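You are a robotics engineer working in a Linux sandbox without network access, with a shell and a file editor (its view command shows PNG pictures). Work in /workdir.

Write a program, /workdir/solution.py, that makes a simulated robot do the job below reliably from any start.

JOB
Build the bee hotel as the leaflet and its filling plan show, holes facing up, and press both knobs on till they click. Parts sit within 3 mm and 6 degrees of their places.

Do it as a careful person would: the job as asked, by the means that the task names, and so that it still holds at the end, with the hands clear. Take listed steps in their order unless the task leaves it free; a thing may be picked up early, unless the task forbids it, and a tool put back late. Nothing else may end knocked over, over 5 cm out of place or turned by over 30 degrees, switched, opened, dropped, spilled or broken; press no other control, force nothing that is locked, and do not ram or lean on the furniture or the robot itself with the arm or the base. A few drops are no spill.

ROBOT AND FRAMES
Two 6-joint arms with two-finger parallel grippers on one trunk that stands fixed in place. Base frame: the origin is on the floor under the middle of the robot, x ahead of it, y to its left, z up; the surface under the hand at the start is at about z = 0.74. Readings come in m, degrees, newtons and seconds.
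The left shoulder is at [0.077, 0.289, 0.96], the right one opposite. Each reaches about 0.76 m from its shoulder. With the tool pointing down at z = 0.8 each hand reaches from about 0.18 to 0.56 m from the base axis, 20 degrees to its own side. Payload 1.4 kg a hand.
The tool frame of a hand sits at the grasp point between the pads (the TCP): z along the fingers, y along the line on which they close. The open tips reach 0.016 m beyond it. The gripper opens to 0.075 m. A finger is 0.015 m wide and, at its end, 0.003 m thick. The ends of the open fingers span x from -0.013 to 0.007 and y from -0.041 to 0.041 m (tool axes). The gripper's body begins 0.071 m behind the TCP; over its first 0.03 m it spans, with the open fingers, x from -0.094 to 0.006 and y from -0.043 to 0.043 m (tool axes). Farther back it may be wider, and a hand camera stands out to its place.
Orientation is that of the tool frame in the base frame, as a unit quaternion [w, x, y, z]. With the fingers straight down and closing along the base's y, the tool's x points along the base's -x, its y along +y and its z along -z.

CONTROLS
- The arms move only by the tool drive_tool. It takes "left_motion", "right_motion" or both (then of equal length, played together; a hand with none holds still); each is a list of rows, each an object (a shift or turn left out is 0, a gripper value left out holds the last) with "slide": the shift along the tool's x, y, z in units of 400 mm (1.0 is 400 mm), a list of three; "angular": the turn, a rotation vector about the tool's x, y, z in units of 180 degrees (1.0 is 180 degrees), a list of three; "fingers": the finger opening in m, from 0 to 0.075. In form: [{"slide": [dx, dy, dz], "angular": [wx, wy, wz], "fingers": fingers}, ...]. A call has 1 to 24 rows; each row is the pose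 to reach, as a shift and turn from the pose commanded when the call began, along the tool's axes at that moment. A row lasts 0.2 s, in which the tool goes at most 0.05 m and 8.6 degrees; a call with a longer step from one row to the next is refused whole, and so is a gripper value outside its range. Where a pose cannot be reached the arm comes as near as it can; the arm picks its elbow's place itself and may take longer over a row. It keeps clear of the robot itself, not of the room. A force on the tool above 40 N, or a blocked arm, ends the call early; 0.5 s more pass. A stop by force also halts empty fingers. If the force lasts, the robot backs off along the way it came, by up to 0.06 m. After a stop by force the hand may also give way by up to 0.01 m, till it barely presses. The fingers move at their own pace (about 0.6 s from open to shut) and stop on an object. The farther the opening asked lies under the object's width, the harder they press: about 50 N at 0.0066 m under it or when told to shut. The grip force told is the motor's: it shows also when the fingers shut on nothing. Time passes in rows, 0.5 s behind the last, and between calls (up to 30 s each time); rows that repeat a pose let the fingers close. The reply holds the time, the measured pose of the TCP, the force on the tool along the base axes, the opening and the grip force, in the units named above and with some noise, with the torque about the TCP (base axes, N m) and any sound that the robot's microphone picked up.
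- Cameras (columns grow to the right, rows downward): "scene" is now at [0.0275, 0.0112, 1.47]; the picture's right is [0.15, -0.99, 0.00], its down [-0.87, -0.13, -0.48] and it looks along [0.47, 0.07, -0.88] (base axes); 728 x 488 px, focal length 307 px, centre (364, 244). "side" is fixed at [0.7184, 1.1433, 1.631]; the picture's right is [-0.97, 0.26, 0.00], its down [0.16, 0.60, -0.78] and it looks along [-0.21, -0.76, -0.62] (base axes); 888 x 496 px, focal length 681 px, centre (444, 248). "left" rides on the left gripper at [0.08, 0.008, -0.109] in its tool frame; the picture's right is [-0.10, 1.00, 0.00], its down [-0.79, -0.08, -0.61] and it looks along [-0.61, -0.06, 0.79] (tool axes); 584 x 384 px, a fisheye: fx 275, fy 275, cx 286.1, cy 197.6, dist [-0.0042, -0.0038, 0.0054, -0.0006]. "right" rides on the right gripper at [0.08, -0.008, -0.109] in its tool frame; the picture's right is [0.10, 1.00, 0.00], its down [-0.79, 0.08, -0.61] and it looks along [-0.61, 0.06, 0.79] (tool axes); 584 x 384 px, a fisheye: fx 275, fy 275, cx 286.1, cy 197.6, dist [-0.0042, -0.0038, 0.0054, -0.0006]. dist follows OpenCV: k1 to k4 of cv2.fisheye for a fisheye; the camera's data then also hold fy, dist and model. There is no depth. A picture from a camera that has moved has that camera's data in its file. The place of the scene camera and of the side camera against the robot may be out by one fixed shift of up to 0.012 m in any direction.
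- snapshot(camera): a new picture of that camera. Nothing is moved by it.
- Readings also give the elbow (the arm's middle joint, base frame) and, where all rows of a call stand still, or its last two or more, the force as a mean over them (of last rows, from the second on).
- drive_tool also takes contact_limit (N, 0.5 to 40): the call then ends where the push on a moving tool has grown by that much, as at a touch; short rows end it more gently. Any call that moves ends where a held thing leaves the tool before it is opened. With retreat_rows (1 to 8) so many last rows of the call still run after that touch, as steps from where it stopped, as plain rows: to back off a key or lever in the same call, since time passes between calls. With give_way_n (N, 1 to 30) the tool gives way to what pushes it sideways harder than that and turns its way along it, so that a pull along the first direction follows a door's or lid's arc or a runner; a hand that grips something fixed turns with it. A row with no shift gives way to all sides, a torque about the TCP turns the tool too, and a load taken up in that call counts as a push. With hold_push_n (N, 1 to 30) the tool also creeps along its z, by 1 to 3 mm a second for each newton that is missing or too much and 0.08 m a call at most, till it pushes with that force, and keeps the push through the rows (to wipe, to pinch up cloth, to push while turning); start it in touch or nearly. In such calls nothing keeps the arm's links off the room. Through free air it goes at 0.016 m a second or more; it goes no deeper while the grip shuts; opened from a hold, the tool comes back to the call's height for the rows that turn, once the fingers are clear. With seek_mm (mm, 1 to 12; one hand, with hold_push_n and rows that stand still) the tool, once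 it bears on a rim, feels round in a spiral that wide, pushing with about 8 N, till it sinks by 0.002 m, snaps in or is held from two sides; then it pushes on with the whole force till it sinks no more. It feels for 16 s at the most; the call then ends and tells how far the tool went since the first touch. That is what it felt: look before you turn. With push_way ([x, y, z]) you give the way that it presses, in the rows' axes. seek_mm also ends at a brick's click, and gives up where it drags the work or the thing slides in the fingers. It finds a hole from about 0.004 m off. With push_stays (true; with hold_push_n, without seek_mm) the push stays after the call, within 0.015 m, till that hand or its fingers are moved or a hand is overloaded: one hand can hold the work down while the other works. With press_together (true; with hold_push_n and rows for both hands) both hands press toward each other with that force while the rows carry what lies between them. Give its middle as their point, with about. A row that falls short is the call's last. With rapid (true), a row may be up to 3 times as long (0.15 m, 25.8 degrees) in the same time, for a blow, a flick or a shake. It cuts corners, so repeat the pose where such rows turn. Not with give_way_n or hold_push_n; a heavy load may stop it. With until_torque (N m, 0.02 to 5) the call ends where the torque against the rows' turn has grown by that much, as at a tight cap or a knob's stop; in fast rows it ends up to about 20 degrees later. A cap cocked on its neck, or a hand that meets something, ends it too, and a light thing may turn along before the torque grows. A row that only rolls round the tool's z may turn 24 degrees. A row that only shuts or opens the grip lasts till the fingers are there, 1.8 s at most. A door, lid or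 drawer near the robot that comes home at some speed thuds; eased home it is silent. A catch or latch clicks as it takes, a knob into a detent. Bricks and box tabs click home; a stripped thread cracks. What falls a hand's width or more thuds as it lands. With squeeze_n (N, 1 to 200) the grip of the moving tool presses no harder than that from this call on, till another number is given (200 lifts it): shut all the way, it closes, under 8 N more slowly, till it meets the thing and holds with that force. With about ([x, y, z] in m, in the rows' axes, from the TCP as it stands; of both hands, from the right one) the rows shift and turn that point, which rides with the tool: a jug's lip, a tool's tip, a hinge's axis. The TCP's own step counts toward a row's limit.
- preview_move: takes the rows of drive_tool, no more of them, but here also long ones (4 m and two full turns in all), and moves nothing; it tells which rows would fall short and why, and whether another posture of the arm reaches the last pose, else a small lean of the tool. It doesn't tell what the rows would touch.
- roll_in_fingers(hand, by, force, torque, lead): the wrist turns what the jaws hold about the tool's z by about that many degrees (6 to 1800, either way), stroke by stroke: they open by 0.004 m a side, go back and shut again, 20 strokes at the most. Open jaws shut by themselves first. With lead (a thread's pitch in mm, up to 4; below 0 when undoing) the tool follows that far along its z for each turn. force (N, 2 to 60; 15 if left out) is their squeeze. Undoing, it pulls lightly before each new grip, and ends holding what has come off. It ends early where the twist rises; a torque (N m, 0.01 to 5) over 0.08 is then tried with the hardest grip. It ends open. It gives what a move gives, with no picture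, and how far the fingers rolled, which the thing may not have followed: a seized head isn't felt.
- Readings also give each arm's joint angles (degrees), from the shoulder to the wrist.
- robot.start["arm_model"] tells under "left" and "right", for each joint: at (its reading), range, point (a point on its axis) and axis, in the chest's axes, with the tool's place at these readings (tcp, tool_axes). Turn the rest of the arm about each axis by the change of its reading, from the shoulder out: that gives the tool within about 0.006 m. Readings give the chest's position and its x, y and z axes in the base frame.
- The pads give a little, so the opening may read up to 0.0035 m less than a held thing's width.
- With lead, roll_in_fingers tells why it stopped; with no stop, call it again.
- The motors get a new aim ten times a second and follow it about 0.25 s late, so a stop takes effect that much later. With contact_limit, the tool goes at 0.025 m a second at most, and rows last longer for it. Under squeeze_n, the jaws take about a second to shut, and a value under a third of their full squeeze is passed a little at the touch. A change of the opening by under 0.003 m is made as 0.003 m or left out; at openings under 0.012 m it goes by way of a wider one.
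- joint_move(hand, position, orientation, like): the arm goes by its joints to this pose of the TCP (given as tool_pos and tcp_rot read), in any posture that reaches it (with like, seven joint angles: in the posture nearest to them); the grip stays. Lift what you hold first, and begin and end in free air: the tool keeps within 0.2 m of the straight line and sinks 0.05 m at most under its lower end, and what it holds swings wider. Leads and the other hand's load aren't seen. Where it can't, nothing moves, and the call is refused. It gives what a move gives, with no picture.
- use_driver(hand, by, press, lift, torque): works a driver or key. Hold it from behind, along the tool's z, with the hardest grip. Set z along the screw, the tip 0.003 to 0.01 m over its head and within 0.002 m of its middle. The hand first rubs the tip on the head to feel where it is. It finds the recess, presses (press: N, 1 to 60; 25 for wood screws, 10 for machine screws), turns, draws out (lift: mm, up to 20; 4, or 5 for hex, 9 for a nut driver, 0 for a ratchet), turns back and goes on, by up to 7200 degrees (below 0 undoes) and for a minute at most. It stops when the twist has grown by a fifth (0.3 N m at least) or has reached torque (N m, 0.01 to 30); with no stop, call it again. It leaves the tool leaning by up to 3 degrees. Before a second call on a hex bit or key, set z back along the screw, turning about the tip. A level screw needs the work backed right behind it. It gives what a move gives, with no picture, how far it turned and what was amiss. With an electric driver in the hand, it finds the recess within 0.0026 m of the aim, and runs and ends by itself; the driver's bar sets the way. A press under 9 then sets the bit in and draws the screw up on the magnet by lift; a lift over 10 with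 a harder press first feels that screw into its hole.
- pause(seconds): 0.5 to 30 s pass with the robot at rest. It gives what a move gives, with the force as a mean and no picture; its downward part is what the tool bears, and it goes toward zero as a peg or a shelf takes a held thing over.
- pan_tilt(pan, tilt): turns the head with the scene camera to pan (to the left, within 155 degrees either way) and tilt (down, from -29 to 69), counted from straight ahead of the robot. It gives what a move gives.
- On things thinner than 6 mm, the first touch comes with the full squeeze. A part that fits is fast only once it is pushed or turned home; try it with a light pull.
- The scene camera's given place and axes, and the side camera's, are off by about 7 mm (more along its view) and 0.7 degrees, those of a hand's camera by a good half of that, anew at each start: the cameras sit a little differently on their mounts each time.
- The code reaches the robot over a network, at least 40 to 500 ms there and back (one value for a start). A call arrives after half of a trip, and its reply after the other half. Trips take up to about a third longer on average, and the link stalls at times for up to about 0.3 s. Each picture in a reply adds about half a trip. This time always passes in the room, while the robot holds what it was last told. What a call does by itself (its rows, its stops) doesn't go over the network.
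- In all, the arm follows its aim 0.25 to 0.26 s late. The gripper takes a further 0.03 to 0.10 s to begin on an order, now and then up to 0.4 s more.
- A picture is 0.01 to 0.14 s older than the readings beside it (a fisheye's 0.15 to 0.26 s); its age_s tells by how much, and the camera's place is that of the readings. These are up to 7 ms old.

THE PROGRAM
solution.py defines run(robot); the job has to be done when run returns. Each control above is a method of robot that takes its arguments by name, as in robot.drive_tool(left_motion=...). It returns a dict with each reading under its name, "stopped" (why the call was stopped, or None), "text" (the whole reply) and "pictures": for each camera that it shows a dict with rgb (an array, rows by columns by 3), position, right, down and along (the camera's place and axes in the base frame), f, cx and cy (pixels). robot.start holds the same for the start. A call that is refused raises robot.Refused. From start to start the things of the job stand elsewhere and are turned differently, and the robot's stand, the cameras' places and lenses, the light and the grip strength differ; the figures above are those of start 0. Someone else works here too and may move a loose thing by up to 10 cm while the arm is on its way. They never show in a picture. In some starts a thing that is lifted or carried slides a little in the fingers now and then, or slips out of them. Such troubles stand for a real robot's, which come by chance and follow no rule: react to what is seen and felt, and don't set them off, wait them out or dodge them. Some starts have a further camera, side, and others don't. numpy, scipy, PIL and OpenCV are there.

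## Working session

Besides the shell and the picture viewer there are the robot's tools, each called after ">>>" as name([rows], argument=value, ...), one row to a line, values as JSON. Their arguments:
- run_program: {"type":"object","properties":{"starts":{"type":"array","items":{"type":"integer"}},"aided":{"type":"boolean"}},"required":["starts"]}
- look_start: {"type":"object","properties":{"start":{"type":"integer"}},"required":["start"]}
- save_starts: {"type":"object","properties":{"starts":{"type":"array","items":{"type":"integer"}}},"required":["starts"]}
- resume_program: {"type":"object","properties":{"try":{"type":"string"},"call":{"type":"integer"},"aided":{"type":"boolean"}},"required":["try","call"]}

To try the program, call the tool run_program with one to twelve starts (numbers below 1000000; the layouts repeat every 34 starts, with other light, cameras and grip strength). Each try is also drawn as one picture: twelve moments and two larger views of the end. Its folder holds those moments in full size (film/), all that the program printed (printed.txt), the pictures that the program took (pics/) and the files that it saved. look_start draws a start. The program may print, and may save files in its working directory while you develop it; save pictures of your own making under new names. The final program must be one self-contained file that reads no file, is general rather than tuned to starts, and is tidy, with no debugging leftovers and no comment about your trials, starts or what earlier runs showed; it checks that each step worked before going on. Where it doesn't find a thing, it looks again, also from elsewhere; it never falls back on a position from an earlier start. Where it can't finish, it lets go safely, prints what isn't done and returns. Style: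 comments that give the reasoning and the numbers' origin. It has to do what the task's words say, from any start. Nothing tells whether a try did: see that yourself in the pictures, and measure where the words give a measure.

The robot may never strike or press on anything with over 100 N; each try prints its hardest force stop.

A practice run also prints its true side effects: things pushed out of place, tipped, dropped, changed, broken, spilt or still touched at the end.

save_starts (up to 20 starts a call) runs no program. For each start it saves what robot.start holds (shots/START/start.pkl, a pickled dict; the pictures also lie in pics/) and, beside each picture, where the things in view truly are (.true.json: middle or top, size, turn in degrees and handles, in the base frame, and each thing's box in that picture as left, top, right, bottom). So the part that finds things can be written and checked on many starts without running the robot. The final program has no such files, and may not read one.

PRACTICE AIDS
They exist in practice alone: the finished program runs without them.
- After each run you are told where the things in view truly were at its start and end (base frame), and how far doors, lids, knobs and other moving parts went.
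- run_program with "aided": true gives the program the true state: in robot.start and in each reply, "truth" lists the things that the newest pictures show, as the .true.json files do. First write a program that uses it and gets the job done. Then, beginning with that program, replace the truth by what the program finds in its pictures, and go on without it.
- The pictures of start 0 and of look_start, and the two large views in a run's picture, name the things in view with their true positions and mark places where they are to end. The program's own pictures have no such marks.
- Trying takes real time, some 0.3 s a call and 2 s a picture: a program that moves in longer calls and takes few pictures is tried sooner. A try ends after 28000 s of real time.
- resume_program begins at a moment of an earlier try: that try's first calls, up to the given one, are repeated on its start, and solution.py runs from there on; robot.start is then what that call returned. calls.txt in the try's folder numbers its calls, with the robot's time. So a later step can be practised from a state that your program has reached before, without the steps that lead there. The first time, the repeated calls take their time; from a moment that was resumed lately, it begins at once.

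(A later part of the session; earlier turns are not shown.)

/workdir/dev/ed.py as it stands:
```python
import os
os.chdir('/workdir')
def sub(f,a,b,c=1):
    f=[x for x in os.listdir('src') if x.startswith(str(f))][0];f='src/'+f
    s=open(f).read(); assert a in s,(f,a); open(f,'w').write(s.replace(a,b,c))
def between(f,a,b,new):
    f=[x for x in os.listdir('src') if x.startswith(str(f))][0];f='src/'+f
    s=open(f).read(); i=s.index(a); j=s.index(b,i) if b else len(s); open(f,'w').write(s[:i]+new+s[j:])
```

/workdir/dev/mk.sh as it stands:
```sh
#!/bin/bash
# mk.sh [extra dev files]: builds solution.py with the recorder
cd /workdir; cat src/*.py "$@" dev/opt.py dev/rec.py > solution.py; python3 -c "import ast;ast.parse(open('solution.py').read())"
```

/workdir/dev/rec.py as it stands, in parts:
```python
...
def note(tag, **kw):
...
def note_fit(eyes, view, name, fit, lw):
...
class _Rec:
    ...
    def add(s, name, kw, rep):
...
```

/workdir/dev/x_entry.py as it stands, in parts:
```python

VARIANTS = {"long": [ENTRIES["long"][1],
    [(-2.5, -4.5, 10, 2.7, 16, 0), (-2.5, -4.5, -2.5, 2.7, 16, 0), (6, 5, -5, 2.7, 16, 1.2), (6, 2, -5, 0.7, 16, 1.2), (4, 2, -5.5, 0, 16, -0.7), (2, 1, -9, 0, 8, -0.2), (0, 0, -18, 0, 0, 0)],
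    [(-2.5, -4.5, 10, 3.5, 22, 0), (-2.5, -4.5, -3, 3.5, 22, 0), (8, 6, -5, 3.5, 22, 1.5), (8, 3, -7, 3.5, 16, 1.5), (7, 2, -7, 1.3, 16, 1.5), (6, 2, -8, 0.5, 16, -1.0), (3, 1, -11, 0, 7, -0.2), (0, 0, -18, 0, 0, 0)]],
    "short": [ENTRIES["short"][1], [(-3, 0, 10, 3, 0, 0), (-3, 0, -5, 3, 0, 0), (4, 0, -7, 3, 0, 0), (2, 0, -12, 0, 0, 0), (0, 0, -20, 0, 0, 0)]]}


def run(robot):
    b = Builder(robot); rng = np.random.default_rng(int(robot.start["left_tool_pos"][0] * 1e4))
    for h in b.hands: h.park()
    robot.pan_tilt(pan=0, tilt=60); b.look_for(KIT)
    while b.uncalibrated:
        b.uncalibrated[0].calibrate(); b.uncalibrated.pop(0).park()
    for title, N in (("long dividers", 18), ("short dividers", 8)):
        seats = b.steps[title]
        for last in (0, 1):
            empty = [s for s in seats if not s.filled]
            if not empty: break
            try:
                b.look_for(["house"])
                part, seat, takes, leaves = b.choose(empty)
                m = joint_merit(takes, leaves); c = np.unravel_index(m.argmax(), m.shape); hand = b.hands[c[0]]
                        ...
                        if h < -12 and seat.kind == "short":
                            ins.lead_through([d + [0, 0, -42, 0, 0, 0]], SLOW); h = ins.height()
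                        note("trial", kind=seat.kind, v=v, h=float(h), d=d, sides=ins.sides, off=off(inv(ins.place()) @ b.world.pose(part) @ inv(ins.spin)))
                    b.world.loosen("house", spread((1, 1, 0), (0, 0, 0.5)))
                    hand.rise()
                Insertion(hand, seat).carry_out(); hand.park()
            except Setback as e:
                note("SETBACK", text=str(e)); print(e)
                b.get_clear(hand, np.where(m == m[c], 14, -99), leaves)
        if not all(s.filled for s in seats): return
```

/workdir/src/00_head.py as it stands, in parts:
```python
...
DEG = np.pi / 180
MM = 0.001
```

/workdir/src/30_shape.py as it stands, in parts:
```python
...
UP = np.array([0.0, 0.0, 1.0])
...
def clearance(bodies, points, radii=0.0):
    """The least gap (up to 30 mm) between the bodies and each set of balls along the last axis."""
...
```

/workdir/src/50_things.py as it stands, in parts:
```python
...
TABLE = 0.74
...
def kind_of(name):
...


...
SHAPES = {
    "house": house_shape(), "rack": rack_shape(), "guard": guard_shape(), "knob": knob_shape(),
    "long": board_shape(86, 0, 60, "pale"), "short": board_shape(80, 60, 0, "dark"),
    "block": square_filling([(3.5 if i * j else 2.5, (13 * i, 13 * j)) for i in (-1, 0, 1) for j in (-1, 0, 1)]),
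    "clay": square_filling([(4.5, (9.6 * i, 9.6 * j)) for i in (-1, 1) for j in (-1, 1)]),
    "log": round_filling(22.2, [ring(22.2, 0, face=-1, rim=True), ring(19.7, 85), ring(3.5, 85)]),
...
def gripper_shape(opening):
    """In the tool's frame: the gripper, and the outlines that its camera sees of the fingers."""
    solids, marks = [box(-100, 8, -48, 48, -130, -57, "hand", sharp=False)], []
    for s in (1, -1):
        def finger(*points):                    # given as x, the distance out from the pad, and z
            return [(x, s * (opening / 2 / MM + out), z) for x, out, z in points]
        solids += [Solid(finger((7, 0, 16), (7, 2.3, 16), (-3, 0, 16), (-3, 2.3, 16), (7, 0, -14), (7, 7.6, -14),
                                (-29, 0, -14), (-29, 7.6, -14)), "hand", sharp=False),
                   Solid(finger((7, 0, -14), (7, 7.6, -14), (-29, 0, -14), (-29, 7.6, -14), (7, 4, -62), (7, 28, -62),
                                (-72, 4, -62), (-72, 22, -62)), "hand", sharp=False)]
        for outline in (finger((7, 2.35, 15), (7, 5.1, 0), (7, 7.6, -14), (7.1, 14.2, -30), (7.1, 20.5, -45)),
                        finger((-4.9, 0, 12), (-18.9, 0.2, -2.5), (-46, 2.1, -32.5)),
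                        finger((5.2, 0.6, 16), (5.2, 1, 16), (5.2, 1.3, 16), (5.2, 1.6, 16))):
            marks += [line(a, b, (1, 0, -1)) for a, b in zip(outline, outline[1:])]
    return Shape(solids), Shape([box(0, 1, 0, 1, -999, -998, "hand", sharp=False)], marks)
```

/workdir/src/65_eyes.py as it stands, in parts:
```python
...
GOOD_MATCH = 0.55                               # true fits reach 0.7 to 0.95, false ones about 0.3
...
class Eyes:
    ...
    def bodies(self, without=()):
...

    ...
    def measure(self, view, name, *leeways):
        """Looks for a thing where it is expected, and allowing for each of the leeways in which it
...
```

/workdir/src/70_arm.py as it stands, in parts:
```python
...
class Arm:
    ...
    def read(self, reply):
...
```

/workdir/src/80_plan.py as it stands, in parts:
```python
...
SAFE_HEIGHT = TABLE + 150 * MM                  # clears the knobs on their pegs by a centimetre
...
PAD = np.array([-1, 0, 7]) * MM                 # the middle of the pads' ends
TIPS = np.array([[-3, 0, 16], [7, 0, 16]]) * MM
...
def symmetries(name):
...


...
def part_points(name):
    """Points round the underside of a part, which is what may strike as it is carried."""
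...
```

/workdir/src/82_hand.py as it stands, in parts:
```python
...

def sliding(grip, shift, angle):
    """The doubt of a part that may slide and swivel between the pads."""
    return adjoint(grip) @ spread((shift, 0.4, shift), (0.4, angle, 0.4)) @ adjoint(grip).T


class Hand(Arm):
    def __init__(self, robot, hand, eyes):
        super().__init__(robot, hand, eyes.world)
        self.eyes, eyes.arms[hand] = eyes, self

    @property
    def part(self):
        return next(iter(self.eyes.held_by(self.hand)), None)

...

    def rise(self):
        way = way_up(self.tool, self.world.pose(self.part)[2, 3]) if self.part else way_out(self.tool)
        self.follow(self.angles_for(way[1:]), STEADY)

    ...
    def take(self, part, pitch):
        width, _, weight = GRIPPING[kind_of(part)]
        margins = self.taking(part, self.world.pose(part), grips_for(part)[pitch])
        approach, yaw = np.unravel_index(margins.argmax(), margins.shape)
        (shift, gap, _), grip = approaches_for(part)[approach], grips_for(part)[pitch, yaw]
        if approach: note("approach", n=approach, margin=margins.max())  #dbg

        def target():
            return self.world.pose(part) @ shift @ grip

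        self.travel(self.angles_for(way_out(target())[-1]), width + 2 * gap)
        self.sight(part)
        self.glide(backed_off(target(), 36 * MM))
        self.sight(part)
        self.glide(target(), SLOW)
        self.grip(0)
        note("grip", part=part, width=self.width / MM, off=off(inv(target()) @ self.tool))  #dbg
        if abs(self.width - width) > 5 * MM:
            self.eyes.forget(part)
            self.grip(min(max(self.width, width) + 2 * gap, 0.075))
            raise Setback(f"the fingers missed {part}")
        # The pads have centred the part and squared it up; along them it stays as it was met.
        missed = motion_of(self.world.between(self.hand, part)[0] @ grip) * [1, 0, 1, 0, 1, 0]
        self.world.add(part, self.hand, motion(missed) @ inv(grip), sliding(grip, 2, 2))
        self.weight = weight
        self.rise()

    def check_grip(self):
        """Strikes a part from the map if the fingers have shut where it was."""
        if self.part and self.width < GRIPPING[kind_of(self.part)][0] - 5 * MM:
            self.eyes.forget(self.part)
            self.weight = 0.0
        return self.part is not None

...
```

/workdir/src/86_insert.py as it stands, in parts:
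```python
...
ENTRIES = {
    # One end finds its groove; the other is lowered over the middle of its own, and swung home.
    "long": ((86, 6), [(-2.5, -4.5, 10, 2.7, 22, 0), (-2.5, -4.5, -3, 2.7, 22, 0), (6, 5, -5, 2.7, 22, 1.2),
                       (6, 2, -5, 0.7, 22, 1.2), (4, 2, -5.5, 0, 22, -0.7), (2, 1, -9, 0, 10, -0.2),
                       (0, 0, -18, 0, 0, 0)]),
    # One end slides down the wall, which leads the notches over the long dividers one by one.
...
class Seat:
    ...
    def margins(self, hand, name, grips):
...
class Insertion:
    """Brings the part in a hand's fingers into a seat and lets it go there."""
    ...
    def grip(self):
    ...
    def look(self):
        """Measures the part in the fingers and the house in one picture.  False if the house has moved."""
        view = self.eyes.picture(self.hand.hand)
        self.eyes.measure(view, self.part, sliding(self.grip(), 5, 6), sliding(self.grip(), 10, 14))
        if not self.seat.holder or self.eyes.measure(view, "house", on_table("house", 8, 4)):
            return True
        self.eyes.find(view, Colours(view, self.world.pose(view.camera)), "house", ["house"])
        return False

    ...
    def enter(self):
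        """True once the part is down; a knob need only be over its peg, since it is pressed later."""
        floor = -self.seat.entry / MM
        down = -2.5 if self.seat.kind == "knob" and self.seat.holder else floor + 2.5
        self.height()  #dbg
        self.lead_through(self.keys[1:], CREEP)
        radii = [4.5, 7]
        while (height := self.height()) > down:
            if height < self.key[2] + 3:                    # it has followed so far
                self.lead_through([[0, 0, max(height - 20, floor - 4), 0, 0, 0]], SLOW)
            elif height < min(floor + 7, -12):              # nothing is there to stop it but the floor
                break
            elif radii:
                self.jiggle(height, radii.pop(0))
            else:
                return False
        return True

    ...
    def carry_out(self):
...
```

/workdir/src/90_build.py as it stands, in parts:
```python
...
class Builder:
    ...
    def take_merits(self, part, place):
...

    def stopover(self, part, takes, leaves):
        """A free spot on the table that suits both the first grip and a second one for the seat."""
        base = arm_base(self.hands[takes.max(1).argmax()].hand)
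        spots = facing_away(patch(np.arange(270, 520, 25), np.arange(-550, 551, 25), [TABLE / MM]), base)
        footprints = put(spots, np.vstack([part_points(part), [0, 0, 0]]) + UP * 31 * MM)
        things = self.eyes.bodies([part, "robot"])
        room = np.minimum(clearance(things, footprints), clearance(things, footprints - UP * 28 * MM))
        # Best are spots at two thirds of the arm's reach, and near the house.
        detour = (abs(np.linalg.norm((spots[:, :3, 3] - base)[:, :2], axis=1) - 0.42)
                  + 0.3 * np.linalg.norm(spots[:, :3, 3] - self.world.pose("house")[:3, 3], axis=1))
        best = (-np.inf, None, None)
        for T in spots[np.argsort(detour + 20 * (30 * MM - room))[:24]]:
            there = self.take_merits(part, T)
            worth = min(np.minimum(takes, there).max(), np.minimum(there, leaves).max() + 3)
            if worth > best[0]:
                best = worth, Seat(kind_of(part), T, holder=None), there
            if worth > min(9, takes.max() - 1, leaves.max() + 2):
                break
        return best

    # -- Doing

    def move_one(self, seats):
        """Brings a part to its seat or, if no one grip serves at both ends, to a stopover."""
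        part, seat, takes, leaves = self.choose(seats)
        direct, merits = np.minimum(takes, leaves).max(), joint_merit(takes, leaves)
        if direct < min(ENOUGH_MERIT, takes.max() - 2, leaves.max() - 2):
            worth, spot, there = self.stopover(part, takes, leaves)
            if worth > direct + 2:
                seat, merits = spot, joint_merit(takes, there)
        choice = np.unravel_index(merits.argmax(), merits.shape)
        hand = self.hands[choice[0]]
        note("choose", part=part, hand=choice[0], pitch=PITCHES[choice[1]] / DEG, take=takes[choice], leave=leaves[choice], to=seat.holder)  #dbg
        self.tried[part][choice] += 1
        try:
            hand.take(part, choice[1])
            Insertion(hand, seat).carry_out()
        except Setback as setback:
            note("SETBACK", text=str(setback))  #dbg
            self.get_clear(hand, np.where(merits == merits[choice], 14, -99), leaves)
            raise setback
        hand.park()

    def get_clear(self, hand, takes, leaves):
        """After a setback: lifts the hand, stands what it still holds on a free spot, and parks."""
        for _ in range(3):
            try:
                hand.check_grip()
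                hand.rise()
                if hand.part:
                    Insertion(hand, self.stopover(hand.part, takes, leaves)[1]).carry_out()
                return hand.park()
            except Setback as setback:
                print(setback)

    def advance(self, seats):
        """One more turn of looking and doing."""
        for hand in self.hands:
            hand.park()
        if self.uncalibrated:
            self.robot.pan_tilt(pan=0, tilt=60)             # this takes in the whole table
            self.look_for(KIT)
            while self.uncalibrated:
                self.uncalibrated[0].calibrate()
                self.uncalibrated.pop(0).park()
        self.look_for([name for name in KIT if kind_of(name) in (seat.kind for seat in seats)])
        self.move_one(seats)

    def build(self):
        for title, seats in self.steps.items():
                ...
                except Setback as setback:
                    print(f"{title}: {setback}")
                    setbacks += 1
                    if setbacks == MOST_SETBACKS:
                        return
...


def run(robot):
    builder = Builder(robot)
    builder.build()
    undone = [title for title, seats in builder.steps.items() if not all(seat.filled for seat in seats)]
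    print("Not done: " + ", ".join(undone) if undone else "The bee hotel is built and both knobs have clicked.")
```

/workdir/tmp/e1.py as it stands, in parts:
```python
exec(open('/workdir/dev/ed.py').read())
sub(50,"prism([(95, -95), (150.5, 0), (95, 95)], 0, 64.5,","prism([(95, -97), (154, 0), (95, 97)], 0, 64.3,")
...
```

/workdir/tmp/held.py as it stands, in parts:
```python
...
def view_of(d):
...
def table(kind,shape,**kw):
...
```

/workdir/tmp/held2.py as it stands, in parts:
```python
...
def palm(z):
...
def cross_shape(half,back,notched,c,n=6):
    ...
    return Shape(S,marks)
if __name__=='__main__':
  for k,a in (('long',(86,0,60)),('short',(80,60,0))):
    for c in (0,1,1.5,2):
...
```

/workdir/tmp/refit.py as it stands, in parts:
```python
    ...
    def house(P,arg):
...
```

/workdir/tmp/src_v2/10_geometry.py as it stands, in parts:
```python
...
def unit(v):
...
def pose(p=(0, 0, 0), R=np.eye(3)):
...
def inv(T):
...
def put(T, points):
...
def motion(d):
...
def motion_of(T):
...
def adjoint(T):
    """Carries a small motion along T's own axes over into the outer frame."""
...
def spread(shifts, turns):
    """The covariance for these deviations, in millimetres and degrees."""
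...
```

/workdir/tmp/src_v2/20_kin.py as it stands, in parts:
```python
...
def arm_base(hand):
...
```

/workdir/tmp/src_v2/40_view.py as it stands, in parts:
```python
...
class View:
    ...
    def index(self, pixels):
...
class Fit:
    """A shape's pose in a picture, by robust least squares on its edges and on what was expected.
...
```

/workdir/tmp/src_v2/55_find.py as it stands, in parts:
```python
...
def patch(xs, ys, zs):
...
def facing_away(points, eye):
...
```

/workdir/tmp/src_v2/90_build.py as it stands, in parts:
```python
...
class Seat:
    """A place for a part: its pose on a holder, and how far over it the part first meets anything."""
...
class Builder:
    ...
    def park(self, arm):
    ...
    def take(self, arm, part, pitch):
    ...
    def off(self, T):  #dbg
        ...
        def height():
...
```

```bash
cd /workdir && cat > tmp/held3.py <<'EOF'
src=open('/workdir/tmp/held2.py').read().split("if __name__=='__main__':\n  for")[0];exec(src)
def infit(d,shape,screen=None,margin=1.5*MM,doubt=(4,4,4),start=None):
    g=inv(d['local']);T0=inv(d['cam'])@d['local'];scr=[((screen or (lambda w:gripper_shape(w)[0]))(round(d['width'],3)),inv(d['cam']),margin)]
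    y=g[:3,1];z=np.array([0,0,1.]);x=np.cross(y,z);x*=np.sign(x@g[:3,0]);F=pose(put(g,PAD),np.c_[x,np.cross(z,x),z])
    C=adjoint(F)@spread((doubt[0],.4,doubt[1]),(.4,doubt[2],.4))@adjoint(F).T
    f=Fit(view_of(d),shape,T0,C+spread(.4,.2),scr)
    e=motion_of(inv(F)@inv(T0)@f.pose@F);d['pitch']=np.arccos(-g[2,2])/DEG
    return f,np.array([e[0]/MM,e[2]/MM,e[4]/DEG])
def big(R,lim=2): print(' '.join(f"{d['s']}.{d['cnt']}p{d['pitch']:.0f}[{e[0]:.0f},{e[1]:.0f},{e[2]:.0f}]{f.match:.1f}" for d,f,e in R if abs(e).max()>lim))
if __name__=='__main__':
  for k in ('block','clay','log','reeds','guard','knob'):
    big(table(k,SHAPES[k]))
  for k,a in (('long',(86,0,60)),('short',(80,60,0))):
    big(table(k,SHAPES[k],doubt=(.5,5,3)),1.5)
    big(table(k,SHAPES[k],doubt=(.5,5,3),screen=palm(-68),margin=0),1.5)
    for c in (0,1.5):
        big(table(k,cross_shape(*a,c),screen=palm(-68),margin=0,doubt=(.5,5,3)),1.5)
EOF
python3 tmp/held3.py
```

```text
block 56 med [-0.5 -0.  -0.1] mad [0.4 0.6 0.4] match 0.81 n 141.0
48.1p15[-1,-7,-1]0.9 48.2p15[-1,-6,-1]0.8 48.1p15[1,-5,11]0.1 48.2p15[4,1,3]0.1 49.1p40[1,-4,4]0.7 49.2p40[-3,-6,2]0.8 51.1p32[-3,-0,-0]0.9 51.2p32[-3,0,-0]0.8 53.1p39[-3,-1,0]0.8 53.2p39[-2,-0,0]0.7 57.1p15[-0,-4,1]0.8 57.2p15[-1,-4,0]0.8 57.1p56[-1,-8,2]0.9 57.2p56[-0,-9,3]0.9
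clay 18 med [-1.  -0.7 -0.3] mad [0.3 0.4 0.3] match 0.87 n 110.0
47.1p23[-2,-3,-0]1.0 47.2p23[-1,-3,-1]0.9
log 28 med [0.1 1.5 0.4] mad [1.2 1.  0.6] match 0.85 n 83.0
47.1p15[2,2,1]0.8 47.2p15[2,2,1]0.9 51.1p15[1,2,0]0.8 51.2p15[1,2,0]0.9 56.1p15[1,2,0]0.8 56.2p15[1,2,0]0.8
reeds 36 med [-1.5  0.2 -0.5] mad [0.9 0.5 0.4] match 0.84 n 129.0
48.1p32[-2,-0,-0]0.9 48.2p32[-2,-3,1]0.8 54.1p39[-4,-1,-1]0.9 54.2p39[-4,-1,-1]0.8 54.1p24[-2,0,-1]0.8 55.1p24[-3,1,0]0.8 55.2p24[-3,1,0]0.8 55.1p15[-2,-2,-1]0.9 55.2p15[-3,-2,-1]0.9 56.1p24[-2,-0,-0]0.8 56.2p24[-3,-0,-0]0.9 57.1p24[-1,0,2]0.8 57.2p24[-1,0,2]0.9
guard 10 med [-0.2 -0.4  0.3] mad [0.7 0.7 0.2] match 0.80 n 109.0
56.2p15[-2,-1,0]0.8
knob 16 med [-0.5  0.2 -0.1] mad [1.5 1.7 0.3] match 0.90 n 27.0
47.2p15[3,4,-0]0.9 51.2p15[2,3,-0]0.8 54.2p15[1,3,-0]0.9 56.1p15[-2,-1,0]1.0 56.2p15[-3,-1,-0]0.9
long 66 med [-0.1 -0.1  0.3] mad [0.3 0.7 0.4] match 0.79 n 91.0
46.2p5[0,3,1]0.8 48.1p5[0,-4,-1]0.5 48.2p5[0,-4,-1]0.4 50.1p5[-0,2,1]0.7 50.2p5[0,3,1]0.7 57.1p5[0,-5,0]0.8 57.2p5[0,-5,1]0.9 59.1p5[-0,2,1]0.7 59.2p5[0,2,1]0.8 61.2p5[-0,1,2]0.8 73.1p16[-0,2,-0]0.7 73.2p16[0,3,0]0.7 80.1p5[-0,-3,1]0.9 80.2p5[-0,-3,1]0.7
long 66 med [-0.  -0.2  0.3] mad [0.2 0.6 0.3] match 0.79 n 113.0
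48.1p5[0,-2,-2]0.5 48.2p5[0,-5,-1]0.3 50.1p5[-0,2,1]0.8 50.2p5[0,2,1]0.7 57.1p5[0,-5,0]0.8 57.2p5[0,-5,1]0.9 73.1p16[-0,3,0]0.7 73.2p16[0,3,0]0.7 80.1p5[-0,-3,1]0.9 80.2p5[-0,-3,1]0.6
long 66 med [-0.1 -0.   0.3] mad [0.3 0.5 0.3] match 0.80 n 38.0
48.1p5[-2,8,-7]0.5 48.2p5[-0,6,1]0.4 50.1p5[0,2,1]0.7 50.2p5[0,2,1]0.7 53.1p15[-0,2,-1]0.6 53.2p15[-0,3,-2]0.5 57.1p5[1,-5,0]1.0 57.2p5[0,-5,1]0.9 73.1p16[-0,3,0]0.7 73.2p16[-0,3,0]0.8 80.1p5[0,-3,1]1.0 80.2p5[0,-3,1]1.0
long 66 med [-0.3  0.9 -0. ] mad [0.4 0.5 0.3] match 0.76 n 62.0
46.1p5[-0,2,-0]0.8 46.2p5[-1,2,-0]0.7 48.1p5[-2,10,-7]0.5 48.2p5[-0,8,0]0.3 50.1p5[-0,3,1]0.5 50.2p5[-0,2,-1]0.7 57.1p5[0,-3,-0]0.9 57.2p5[0,-3,1]0.7 59.1p5[0,2,-1]0.8 73.2p16[0,2,-0]0.9 73.1p16[-0,4,-0]0.8 73.2p16[-0,4,-0]0.8
short 46 med [-0.2  0.4  0. ] mad [0.3 0.7 0.2] match 0.78 n 101.0
47.1p5[-0,4,0]0.7 47.2p5[-0,4,0]0.8 48.1p5[-0,2,-1]0.7 48.2p5[-0,2,0]0.7 50.1p15[0,2,0]0.7 50.1p15[0,3,-2]0.8 59.1p15[-0,-10,-0]0.7 59.2p15[0,-10,2]0.7
short 46 med [-0.1  0.2 -0.1] mad [0.2 0.5 0.3] match 0.79 n 114.0
47.1p5[-0,2,-1]0.7 47.2p5[-0,2,-1]0.8 59.1p15[-0,-7,2]0.7 59.2p15[0,-12,-2]0.8
short 46 med [-0.   0.4 -0.1] mad [0.1 0.8 0.3] match 0.90 n 15.0
47.1p15[2,15,6]0.7 49.1p15[1,9,4]0.8 51.2p15[0,6,2]0.9 53.1p15[0,6,3]0.6 57.1p15[2,17,6]0.7 59.1p15[1,10,5]0.7 59.2p15[0,2,2]0.7 59.1p15[0,-14,-0]1.0 59.2p15[1,-14,-1]1.0
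short 46 med [ 0.1  1.3 -0.1] mad [0.2 1.5 1.2] match 0.64 n 22.0
47.1p15[2,16,6]0.5 49.1p15[1,10,4]0.6 49.1p15[-0,2,-1]0.7 50.1p15[0,2,-1]0.7 51.1p15[2,15,7]0.5 51.2p15[0,7,1]0.6 53.1p15[-0,2,-1]0.7 53.2p15[-0,2,-1]0.7 53.1p15[0,7,2]0.5 54.1p15[-0,2,-1]0.5 54.1p15[0,3,-0]0.7 55.2p15[0,2,-1]0.7 56.1p15[2,18,7]0.5 56.2p15[0,2,-1]0.8 57.2p15[1,2,-1]0.8 57.1p15[2,18,6]0.5 59.1p15[1,11,5]0.5 59.2p15[0,1,3]0.5 59.1p15[0,-16,2]0.7 59.2p15[1,-13,-1]0.7
```

```bash
cd /workdir && cp -r src tmp/src_v3 && cat > tmp/e.py <<'EOF'
exec(open('/workdir/dev/ed.py').read())
sub(50,'-130, -57, "hand"','-130, -67, "hand"')
between(82,'def sliding(','class Hand(','''def sliding(grip, drop, swivel):
    """The doubt of a held part, which its weight may draw down between the pads, or swivel there.
    The camera sees the pads edge on, and could not tell a shift along them from these two."""
    level = unit(np.cross(grip[:3, 1], UP))
    pads = adjoint(pose(put(grip, PAD), np.c_[level, np.cross(UP, level), UP]))
    return pads @ spread((0.6, 0.6, drop), (0.4, swivel, 0.4)) @ pads.T


''')
sub(82,'''        self.eyes, eyes.arms[hand] = eyes, self
''','''        self.eyes, eyes.arms[hand] = eyes, self
        self.gripped = None                                 # the held part's pose when the fingers shut
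''')
sub(82,'''        self.world.add(part, self.hand, motion(missed) @ inv(grip), sliding(grip, 2, 2))
        self.weight = weight
''','''        self.gripped, self.weight = motion(missed) @ inv(grip), weight
        self.world.add(part, self.hand, self.gripped, spread(1, 1))
''')
sub(82,'''    def check_grip(self):''','''    def measure_held(self, view):
        """Starts from the pose at the grip each time: like pictures have like errors, which would add up."""
        mount = self.world.local[view.camera]
        screens = [(gripper_shape(round(self.width, 3))[0], inv(mount), 0.0)]
        fit, loose = (Fit(view, SHAPES[kind_of(self.part)], inv(mount) @ self.gripped,
                          sliding(inv(self.gripped), *doubt), screens) for doubt in ((4, 1), (9, 7)))
        if loose.match > fit.match + 0.08:
            fit = loose
        note_fit(self.eyes, view, self.part, fit, 0); note("held", part=self.part, loose=fit is loose, off=off(inv(self.gripped) @ mount @ fit.pose))  #dbg
        if fit.match > GOOD_MATCH:
            self.world.add(self.part, self.hand, mount @ fit.pose, spread(1, 1))

    def check_grip(self):''')
sub(86,'''        self.eyes.measure(view, self.part, sliding(self.grip(), 5, 6), sliding(self.grip(), 10, 14))
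''','''        self.hand.measure_held(view)
''')
sub(86,'''        down = -2.5 if self.seat.kind == "knob" and self.seat.holder else floor + 2.5''','''        down = -2.5 if self.seat.kind == "knob" else floor + 2.5''')
sub(86,'''        while (height := self.height()) > down:''','''        while (height := self.height()) > down and self.seat.holder:''')
between(90,'    def stopover(','    # -- Doing','''    def free_spots(self, part, hand):
        """Seats on the table, best first: with room round them, well in reach, and near the house."""
        base = arm_base(hand.hand)
        spots = facing_away(patch(np.arange(270, 520, 25), np.arange(-550, 551, 25), [TABLE / MM]), base)
        footprints = put(spots, np.vstack([part_points(part), [0, 0, 0]]) + UP * 31 * MM)
        things = self.eyes.bodies([part, "robot"])
        room = np.minimum(clearance(things, footprints), clearance(things, footprints - UP * 28 * MM))
        detour = (abs(np.linalg.norm((spots[:, :3, 3] - base)[:, :2], axis=1) - 0.42)
                  + 0.3 * np.linalg.norm(spots[:, :3, 3] - self.world.pose("house")[:3, 3], axis=1))
        return [Seat(kind_of(part), T, holder=None) for T in spots[np.argsort(detour + 20 * (30 * MM - room))[:24]]]

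    def stopover(self, part, takes, leaves):
        """A spot that suits both the first grip and a second one for the seat."""
        best = (-np.inf, None, None)
        for spot in self.free_spots(part, self.hands[takes.max(1).argmax()]):
            there = self.take_merits(part, spot.pose)
            worth = min(np.minimum(takes, there).max(), np.minimum(there, leaves).max() + 3)
            if worth > best[0]:
                best = worth, spot, there
            if worth > min(9, takes.max() - 1, leaves.max() + 2):
                break
        return best

''')
between(90,'''        try:
            hand.take(part, choice[1])''','        if self.uncalibrated:','''        hand.take(part, choice[1])
        Insertion(hand, seat).carry_out()

    def clear_hands(self):
        """Lifts the hands, stands what a setback has left in one of them on a free spot, and parks."""
        for hand in self.hands:
            hand.check_grip()
            if hand.is_low():
                hand.rise()
            if hand.part:
                grips = symmetries(hand.part) @ inv(self.world.local[hand.part])
                Insertion(hand, max(self.free_spots(hand.part, hand), key=lambda spot: min(
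                    spot.margins(hand, hand.part, grips).max(), 10))).carry_out()
            hand.park()

    def advance(self, seats):
        """One more turn of looking and doing."""
        self.clear_hands()
''')
sub(90,'''                    print(f"{title}: {setback}")
''','''                    print(f"{title}: {setback}")
                    note("SETBACK", text=str(setback))  #dbg
''')
sub(90,'''    builder.build()
''','''    builder.build()
    for _ in range(3):
        try:
            builder.clear_hands()
            break
        except Setback as setback:
            print(setback)
''')
sub(82,'''    def rise(self):''','''    def is_low(self):
        lowest = self.world.pose(self.part)[2, 3] if self.part else put(self.tool, TIPS)[:, 2].min()
        return lowest < SAFE_HEIGHT - 10 * MM

    def rise(self):''')
EOF
python3 tmp/e.py && python3 - <<'EOF'
s=open('/workdir/dev/x_entry.py').read()
i=s.index('VARIANTS');j=s.index('def run')
s=s[:i]+'''VARIANTS = {"long": [ENTRIES["long"][1],
    [(-2.5, -4.5, 10, 4.5, 22, 0), (-2.5, -4.5, -5, 4.5, 22, 0), (6, 5, -8, 4.5, 22, 1.2), (6, 2, -8, 1.3, 22, 1.2), (5, 2, -9, 0.3, 22, -0.7), (2, 1, -12, 0, 10, -0.2), (0, 0, -20, 0, 0, 0)],
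    [(-2.5, -4, 10, 4.5, 16, 0), (-2.5, -4, -5, 4.5, 16, 0), (6, 5, -8, 4.5, 16, 1.2), (6, 2, -8, 1.3, 16, 1.2), (5, 2, -9, 0.3, 16, -0.7), (2, 1, -12, 0, 8, -0.2), (0, 0, -20, 0, 0, 0)]]}


'''+s[j:]
s=s.replace('(("long dividers", 18), ("short dividers", 8))','(("long dividers", 18),)').replace('b.get_clear(hand, np.where(m == m[c], 14, -99), leaves)','b.clear_hands()')
open('/workdir/dev/x_entry.py','w').write(s)
EOF
dev/mk.sh dev/x_entry.py && sed -n '/def move_one/,$p' src/90_build.py; python3 - <<'EOF'
import os;os.chdir('/workdir')
src=open('/workdir/tmp/held3.py').read().split("if __name__=='__main__':\n  for k in ('block'")[0];exec(src)
for k in ('block','clay','log','reeds','guard','knob','long','short'):
    big(table(k,SHAPES[k],doubt=(.45,4,1),margin=0),1.5)
EOF
```

```text
    def move_one(self, seats):
        """Brings a part to its seat or, if no one grip serves at both ends, to a stopover."""
        part, seat, takes, leaves = self.choose(seats)
        direct, merits = np.minimum(takes, leaves).max(), joint_merit(takes, leaves)
        if direct < min(ENOUGH_MERIT, takes.max() - 2, leaves.max() - 2):
            worth, spot, there = self.stopover(part, takes, leaves)
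            if worth > direct + 2:
                seat, merits = spot, joint_merit(takes, there)
        choice = np.unravel_index(merits.argmax(), merits.shape)
        hand = self.hands[choice[0]]
        note("choose", part=part, hand=choice[0], pitch=PITCHES[choice[1]] / DEG, take=takes[choice], leave=leaves[choice], to=seat.holder)  #dbg
        self.tried[part][choice] += 1
        hand.take(part, choice[1])
        Insertion(hand, seat).carry_out()

    def clear_hands(self):
        """Lifts the hands, stands what a setback has left in one of them on a free spot, and parks."""
        for hand in self.hands:
            hand.check_grip()
            if hand.is_low():
                hand.rise()
            if hand.part:
                grips = symmetries(hand.part) @ inv(self.world.local[hand.part])
                Insertion(hand, max(self.free_spots(hand.part, hand), key=lambda spot: min(
                    spot.margins(hand, hand.part, grips).max(), 10))).carry_out()
            hand.park()

    def advance(self, seats):
        """One more turn of looking and doing."""
        self.clear_hands()
        if self.uncalibrated:
            self.robot.pan_tilt(pan=0, tilt=60)             # this takes in the whole table
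            self.look_for(KIT)
            while self.uncalibrated:
                self.uncalibrated[0].calibrate()
                self.uncalibrated.pop(0).park()
        self.look_for([name for name in KIT if kind_of(name) in (seat.kind for seat in seats)])
        self.move_one(seats)

    def build(self):
        for title, seats in self.steps.items():
            setbacks = 0
            while not all(seat.filled for seat in seats):
                try:
                    self.advance([seat for seat in seats if not seat.filled])
                except Setback as setback:
                    print(f"{title}: {setback}")
                    note("SETBACK", text=str(setback))  #dbg
                    setbacks += 1
                    if setbacks == MOST_SETBACKS:
                        return
            if DBG.get("until") == title: return  #dbg


def run(robot):
    builder = Builder(robot)
    builder.build()
    for _ in range(3):
        try:
            builder.clear_hands()
            break
        except Setback as setback:
            print(setback)
    undone = [title for title, seats in builder.steps.items() if not all(seat.filled for seat in seats)]
    print("Not done: " + ", ".join(undone) if undone else "The bee hotel is built and both knobs have clicked.")
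block 56 med [-0.2  0.  -0. ] mad [0.2 0.6 0.2] match 0.78 n 144.0
48.1p15[-1,-6,-0]0.8 48.2p15[-0,-6,-1]0.8 48.1p15[0,-11,-0]0.1 48.2p15[0,-2,0]0.1 48.1p58[0,-2,0]0.4 49.1p40[-0,-6,1]0.8 49.2p40[-0,-6,1]0.6 57.1p15[-0,-3,0]0.8 57.2p15[-0,-3,0]0.8 57.1p56[-1,-8,1]0.8 57.2p56[-1,-9,1]0.7
clay 18 med [-0.5 -0.3 -0.1] mad [0.2 0.3 0.4] match 0.83 n 121.0
47.1p23[-1,-3,-1]0.9 47.2p23[-1,-3,-1]0.9
log 28 med [-0.   1.1  0.2] mad [0.3 0.5 0.4] match 0.85 n 88.0
51.1p15[0,2,1]0.8 56.1p15[0,2,0]0.9 56.2p15[0,2,0]0.8
reeds 36 med [-0.5  0.9  0. ] mad [0.2 0.6 0.6] match 0.80 n 139.0
48.2p32[-1,-3,1]0.8 54.1p24[-0,2,0]0.7 54.2p24[-1,2,0]0.8 55.1p24[-1,3,1]0.7 55.2p24[-1,3,1]0.7 56.1p24[-1,2,0]0.7 56.2p24[-1,2,1]0.8 57.1p24[-1,1,2]0.8 57.2p24[-1,1,2]0.8 57.1p14[-1,2,0]0.7 57.2p14[-1,2,-0]0.8
guard 10 med [-0.  -0.2  0.3] mad [0.1 0.7 0.2] match 0.74 n 144.0

knob 16 med [-0.1  0.5  0. ] mad [0.1 0.6 0.1] match 0.87 n 36.0
54.1p15[0,2,-0]0.9 54.2p15[0,2,-0]0.9
long 66 med [-0.  -0.1  0.2] mad [0.2 0.4 0.2] match 0.79 n 112.0
50.1p5[-0,2,1]0.8 50.2p5[0,2,0]0.7 57.1p5[0,-5,0]0.8 57.2p5[0,-5,0]0.9 73.1p16[-0,3,0]0.7 73.2p16[0,3,0]0.7 80.1p5[-0,-3,1]0.9 80.2p5[0,-3,1]0.7
short 46 med [-0.1  0.2 -0. ] mad [0.3 0.4 0.2] match 0.79 n 113.0
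47.1p5[-0,2,-1]0.7 47.2p5[-0,2,-1]0.8 59.1p15[0,-9,-0]0.7 59.2p15[0,-9,0]0.7
```

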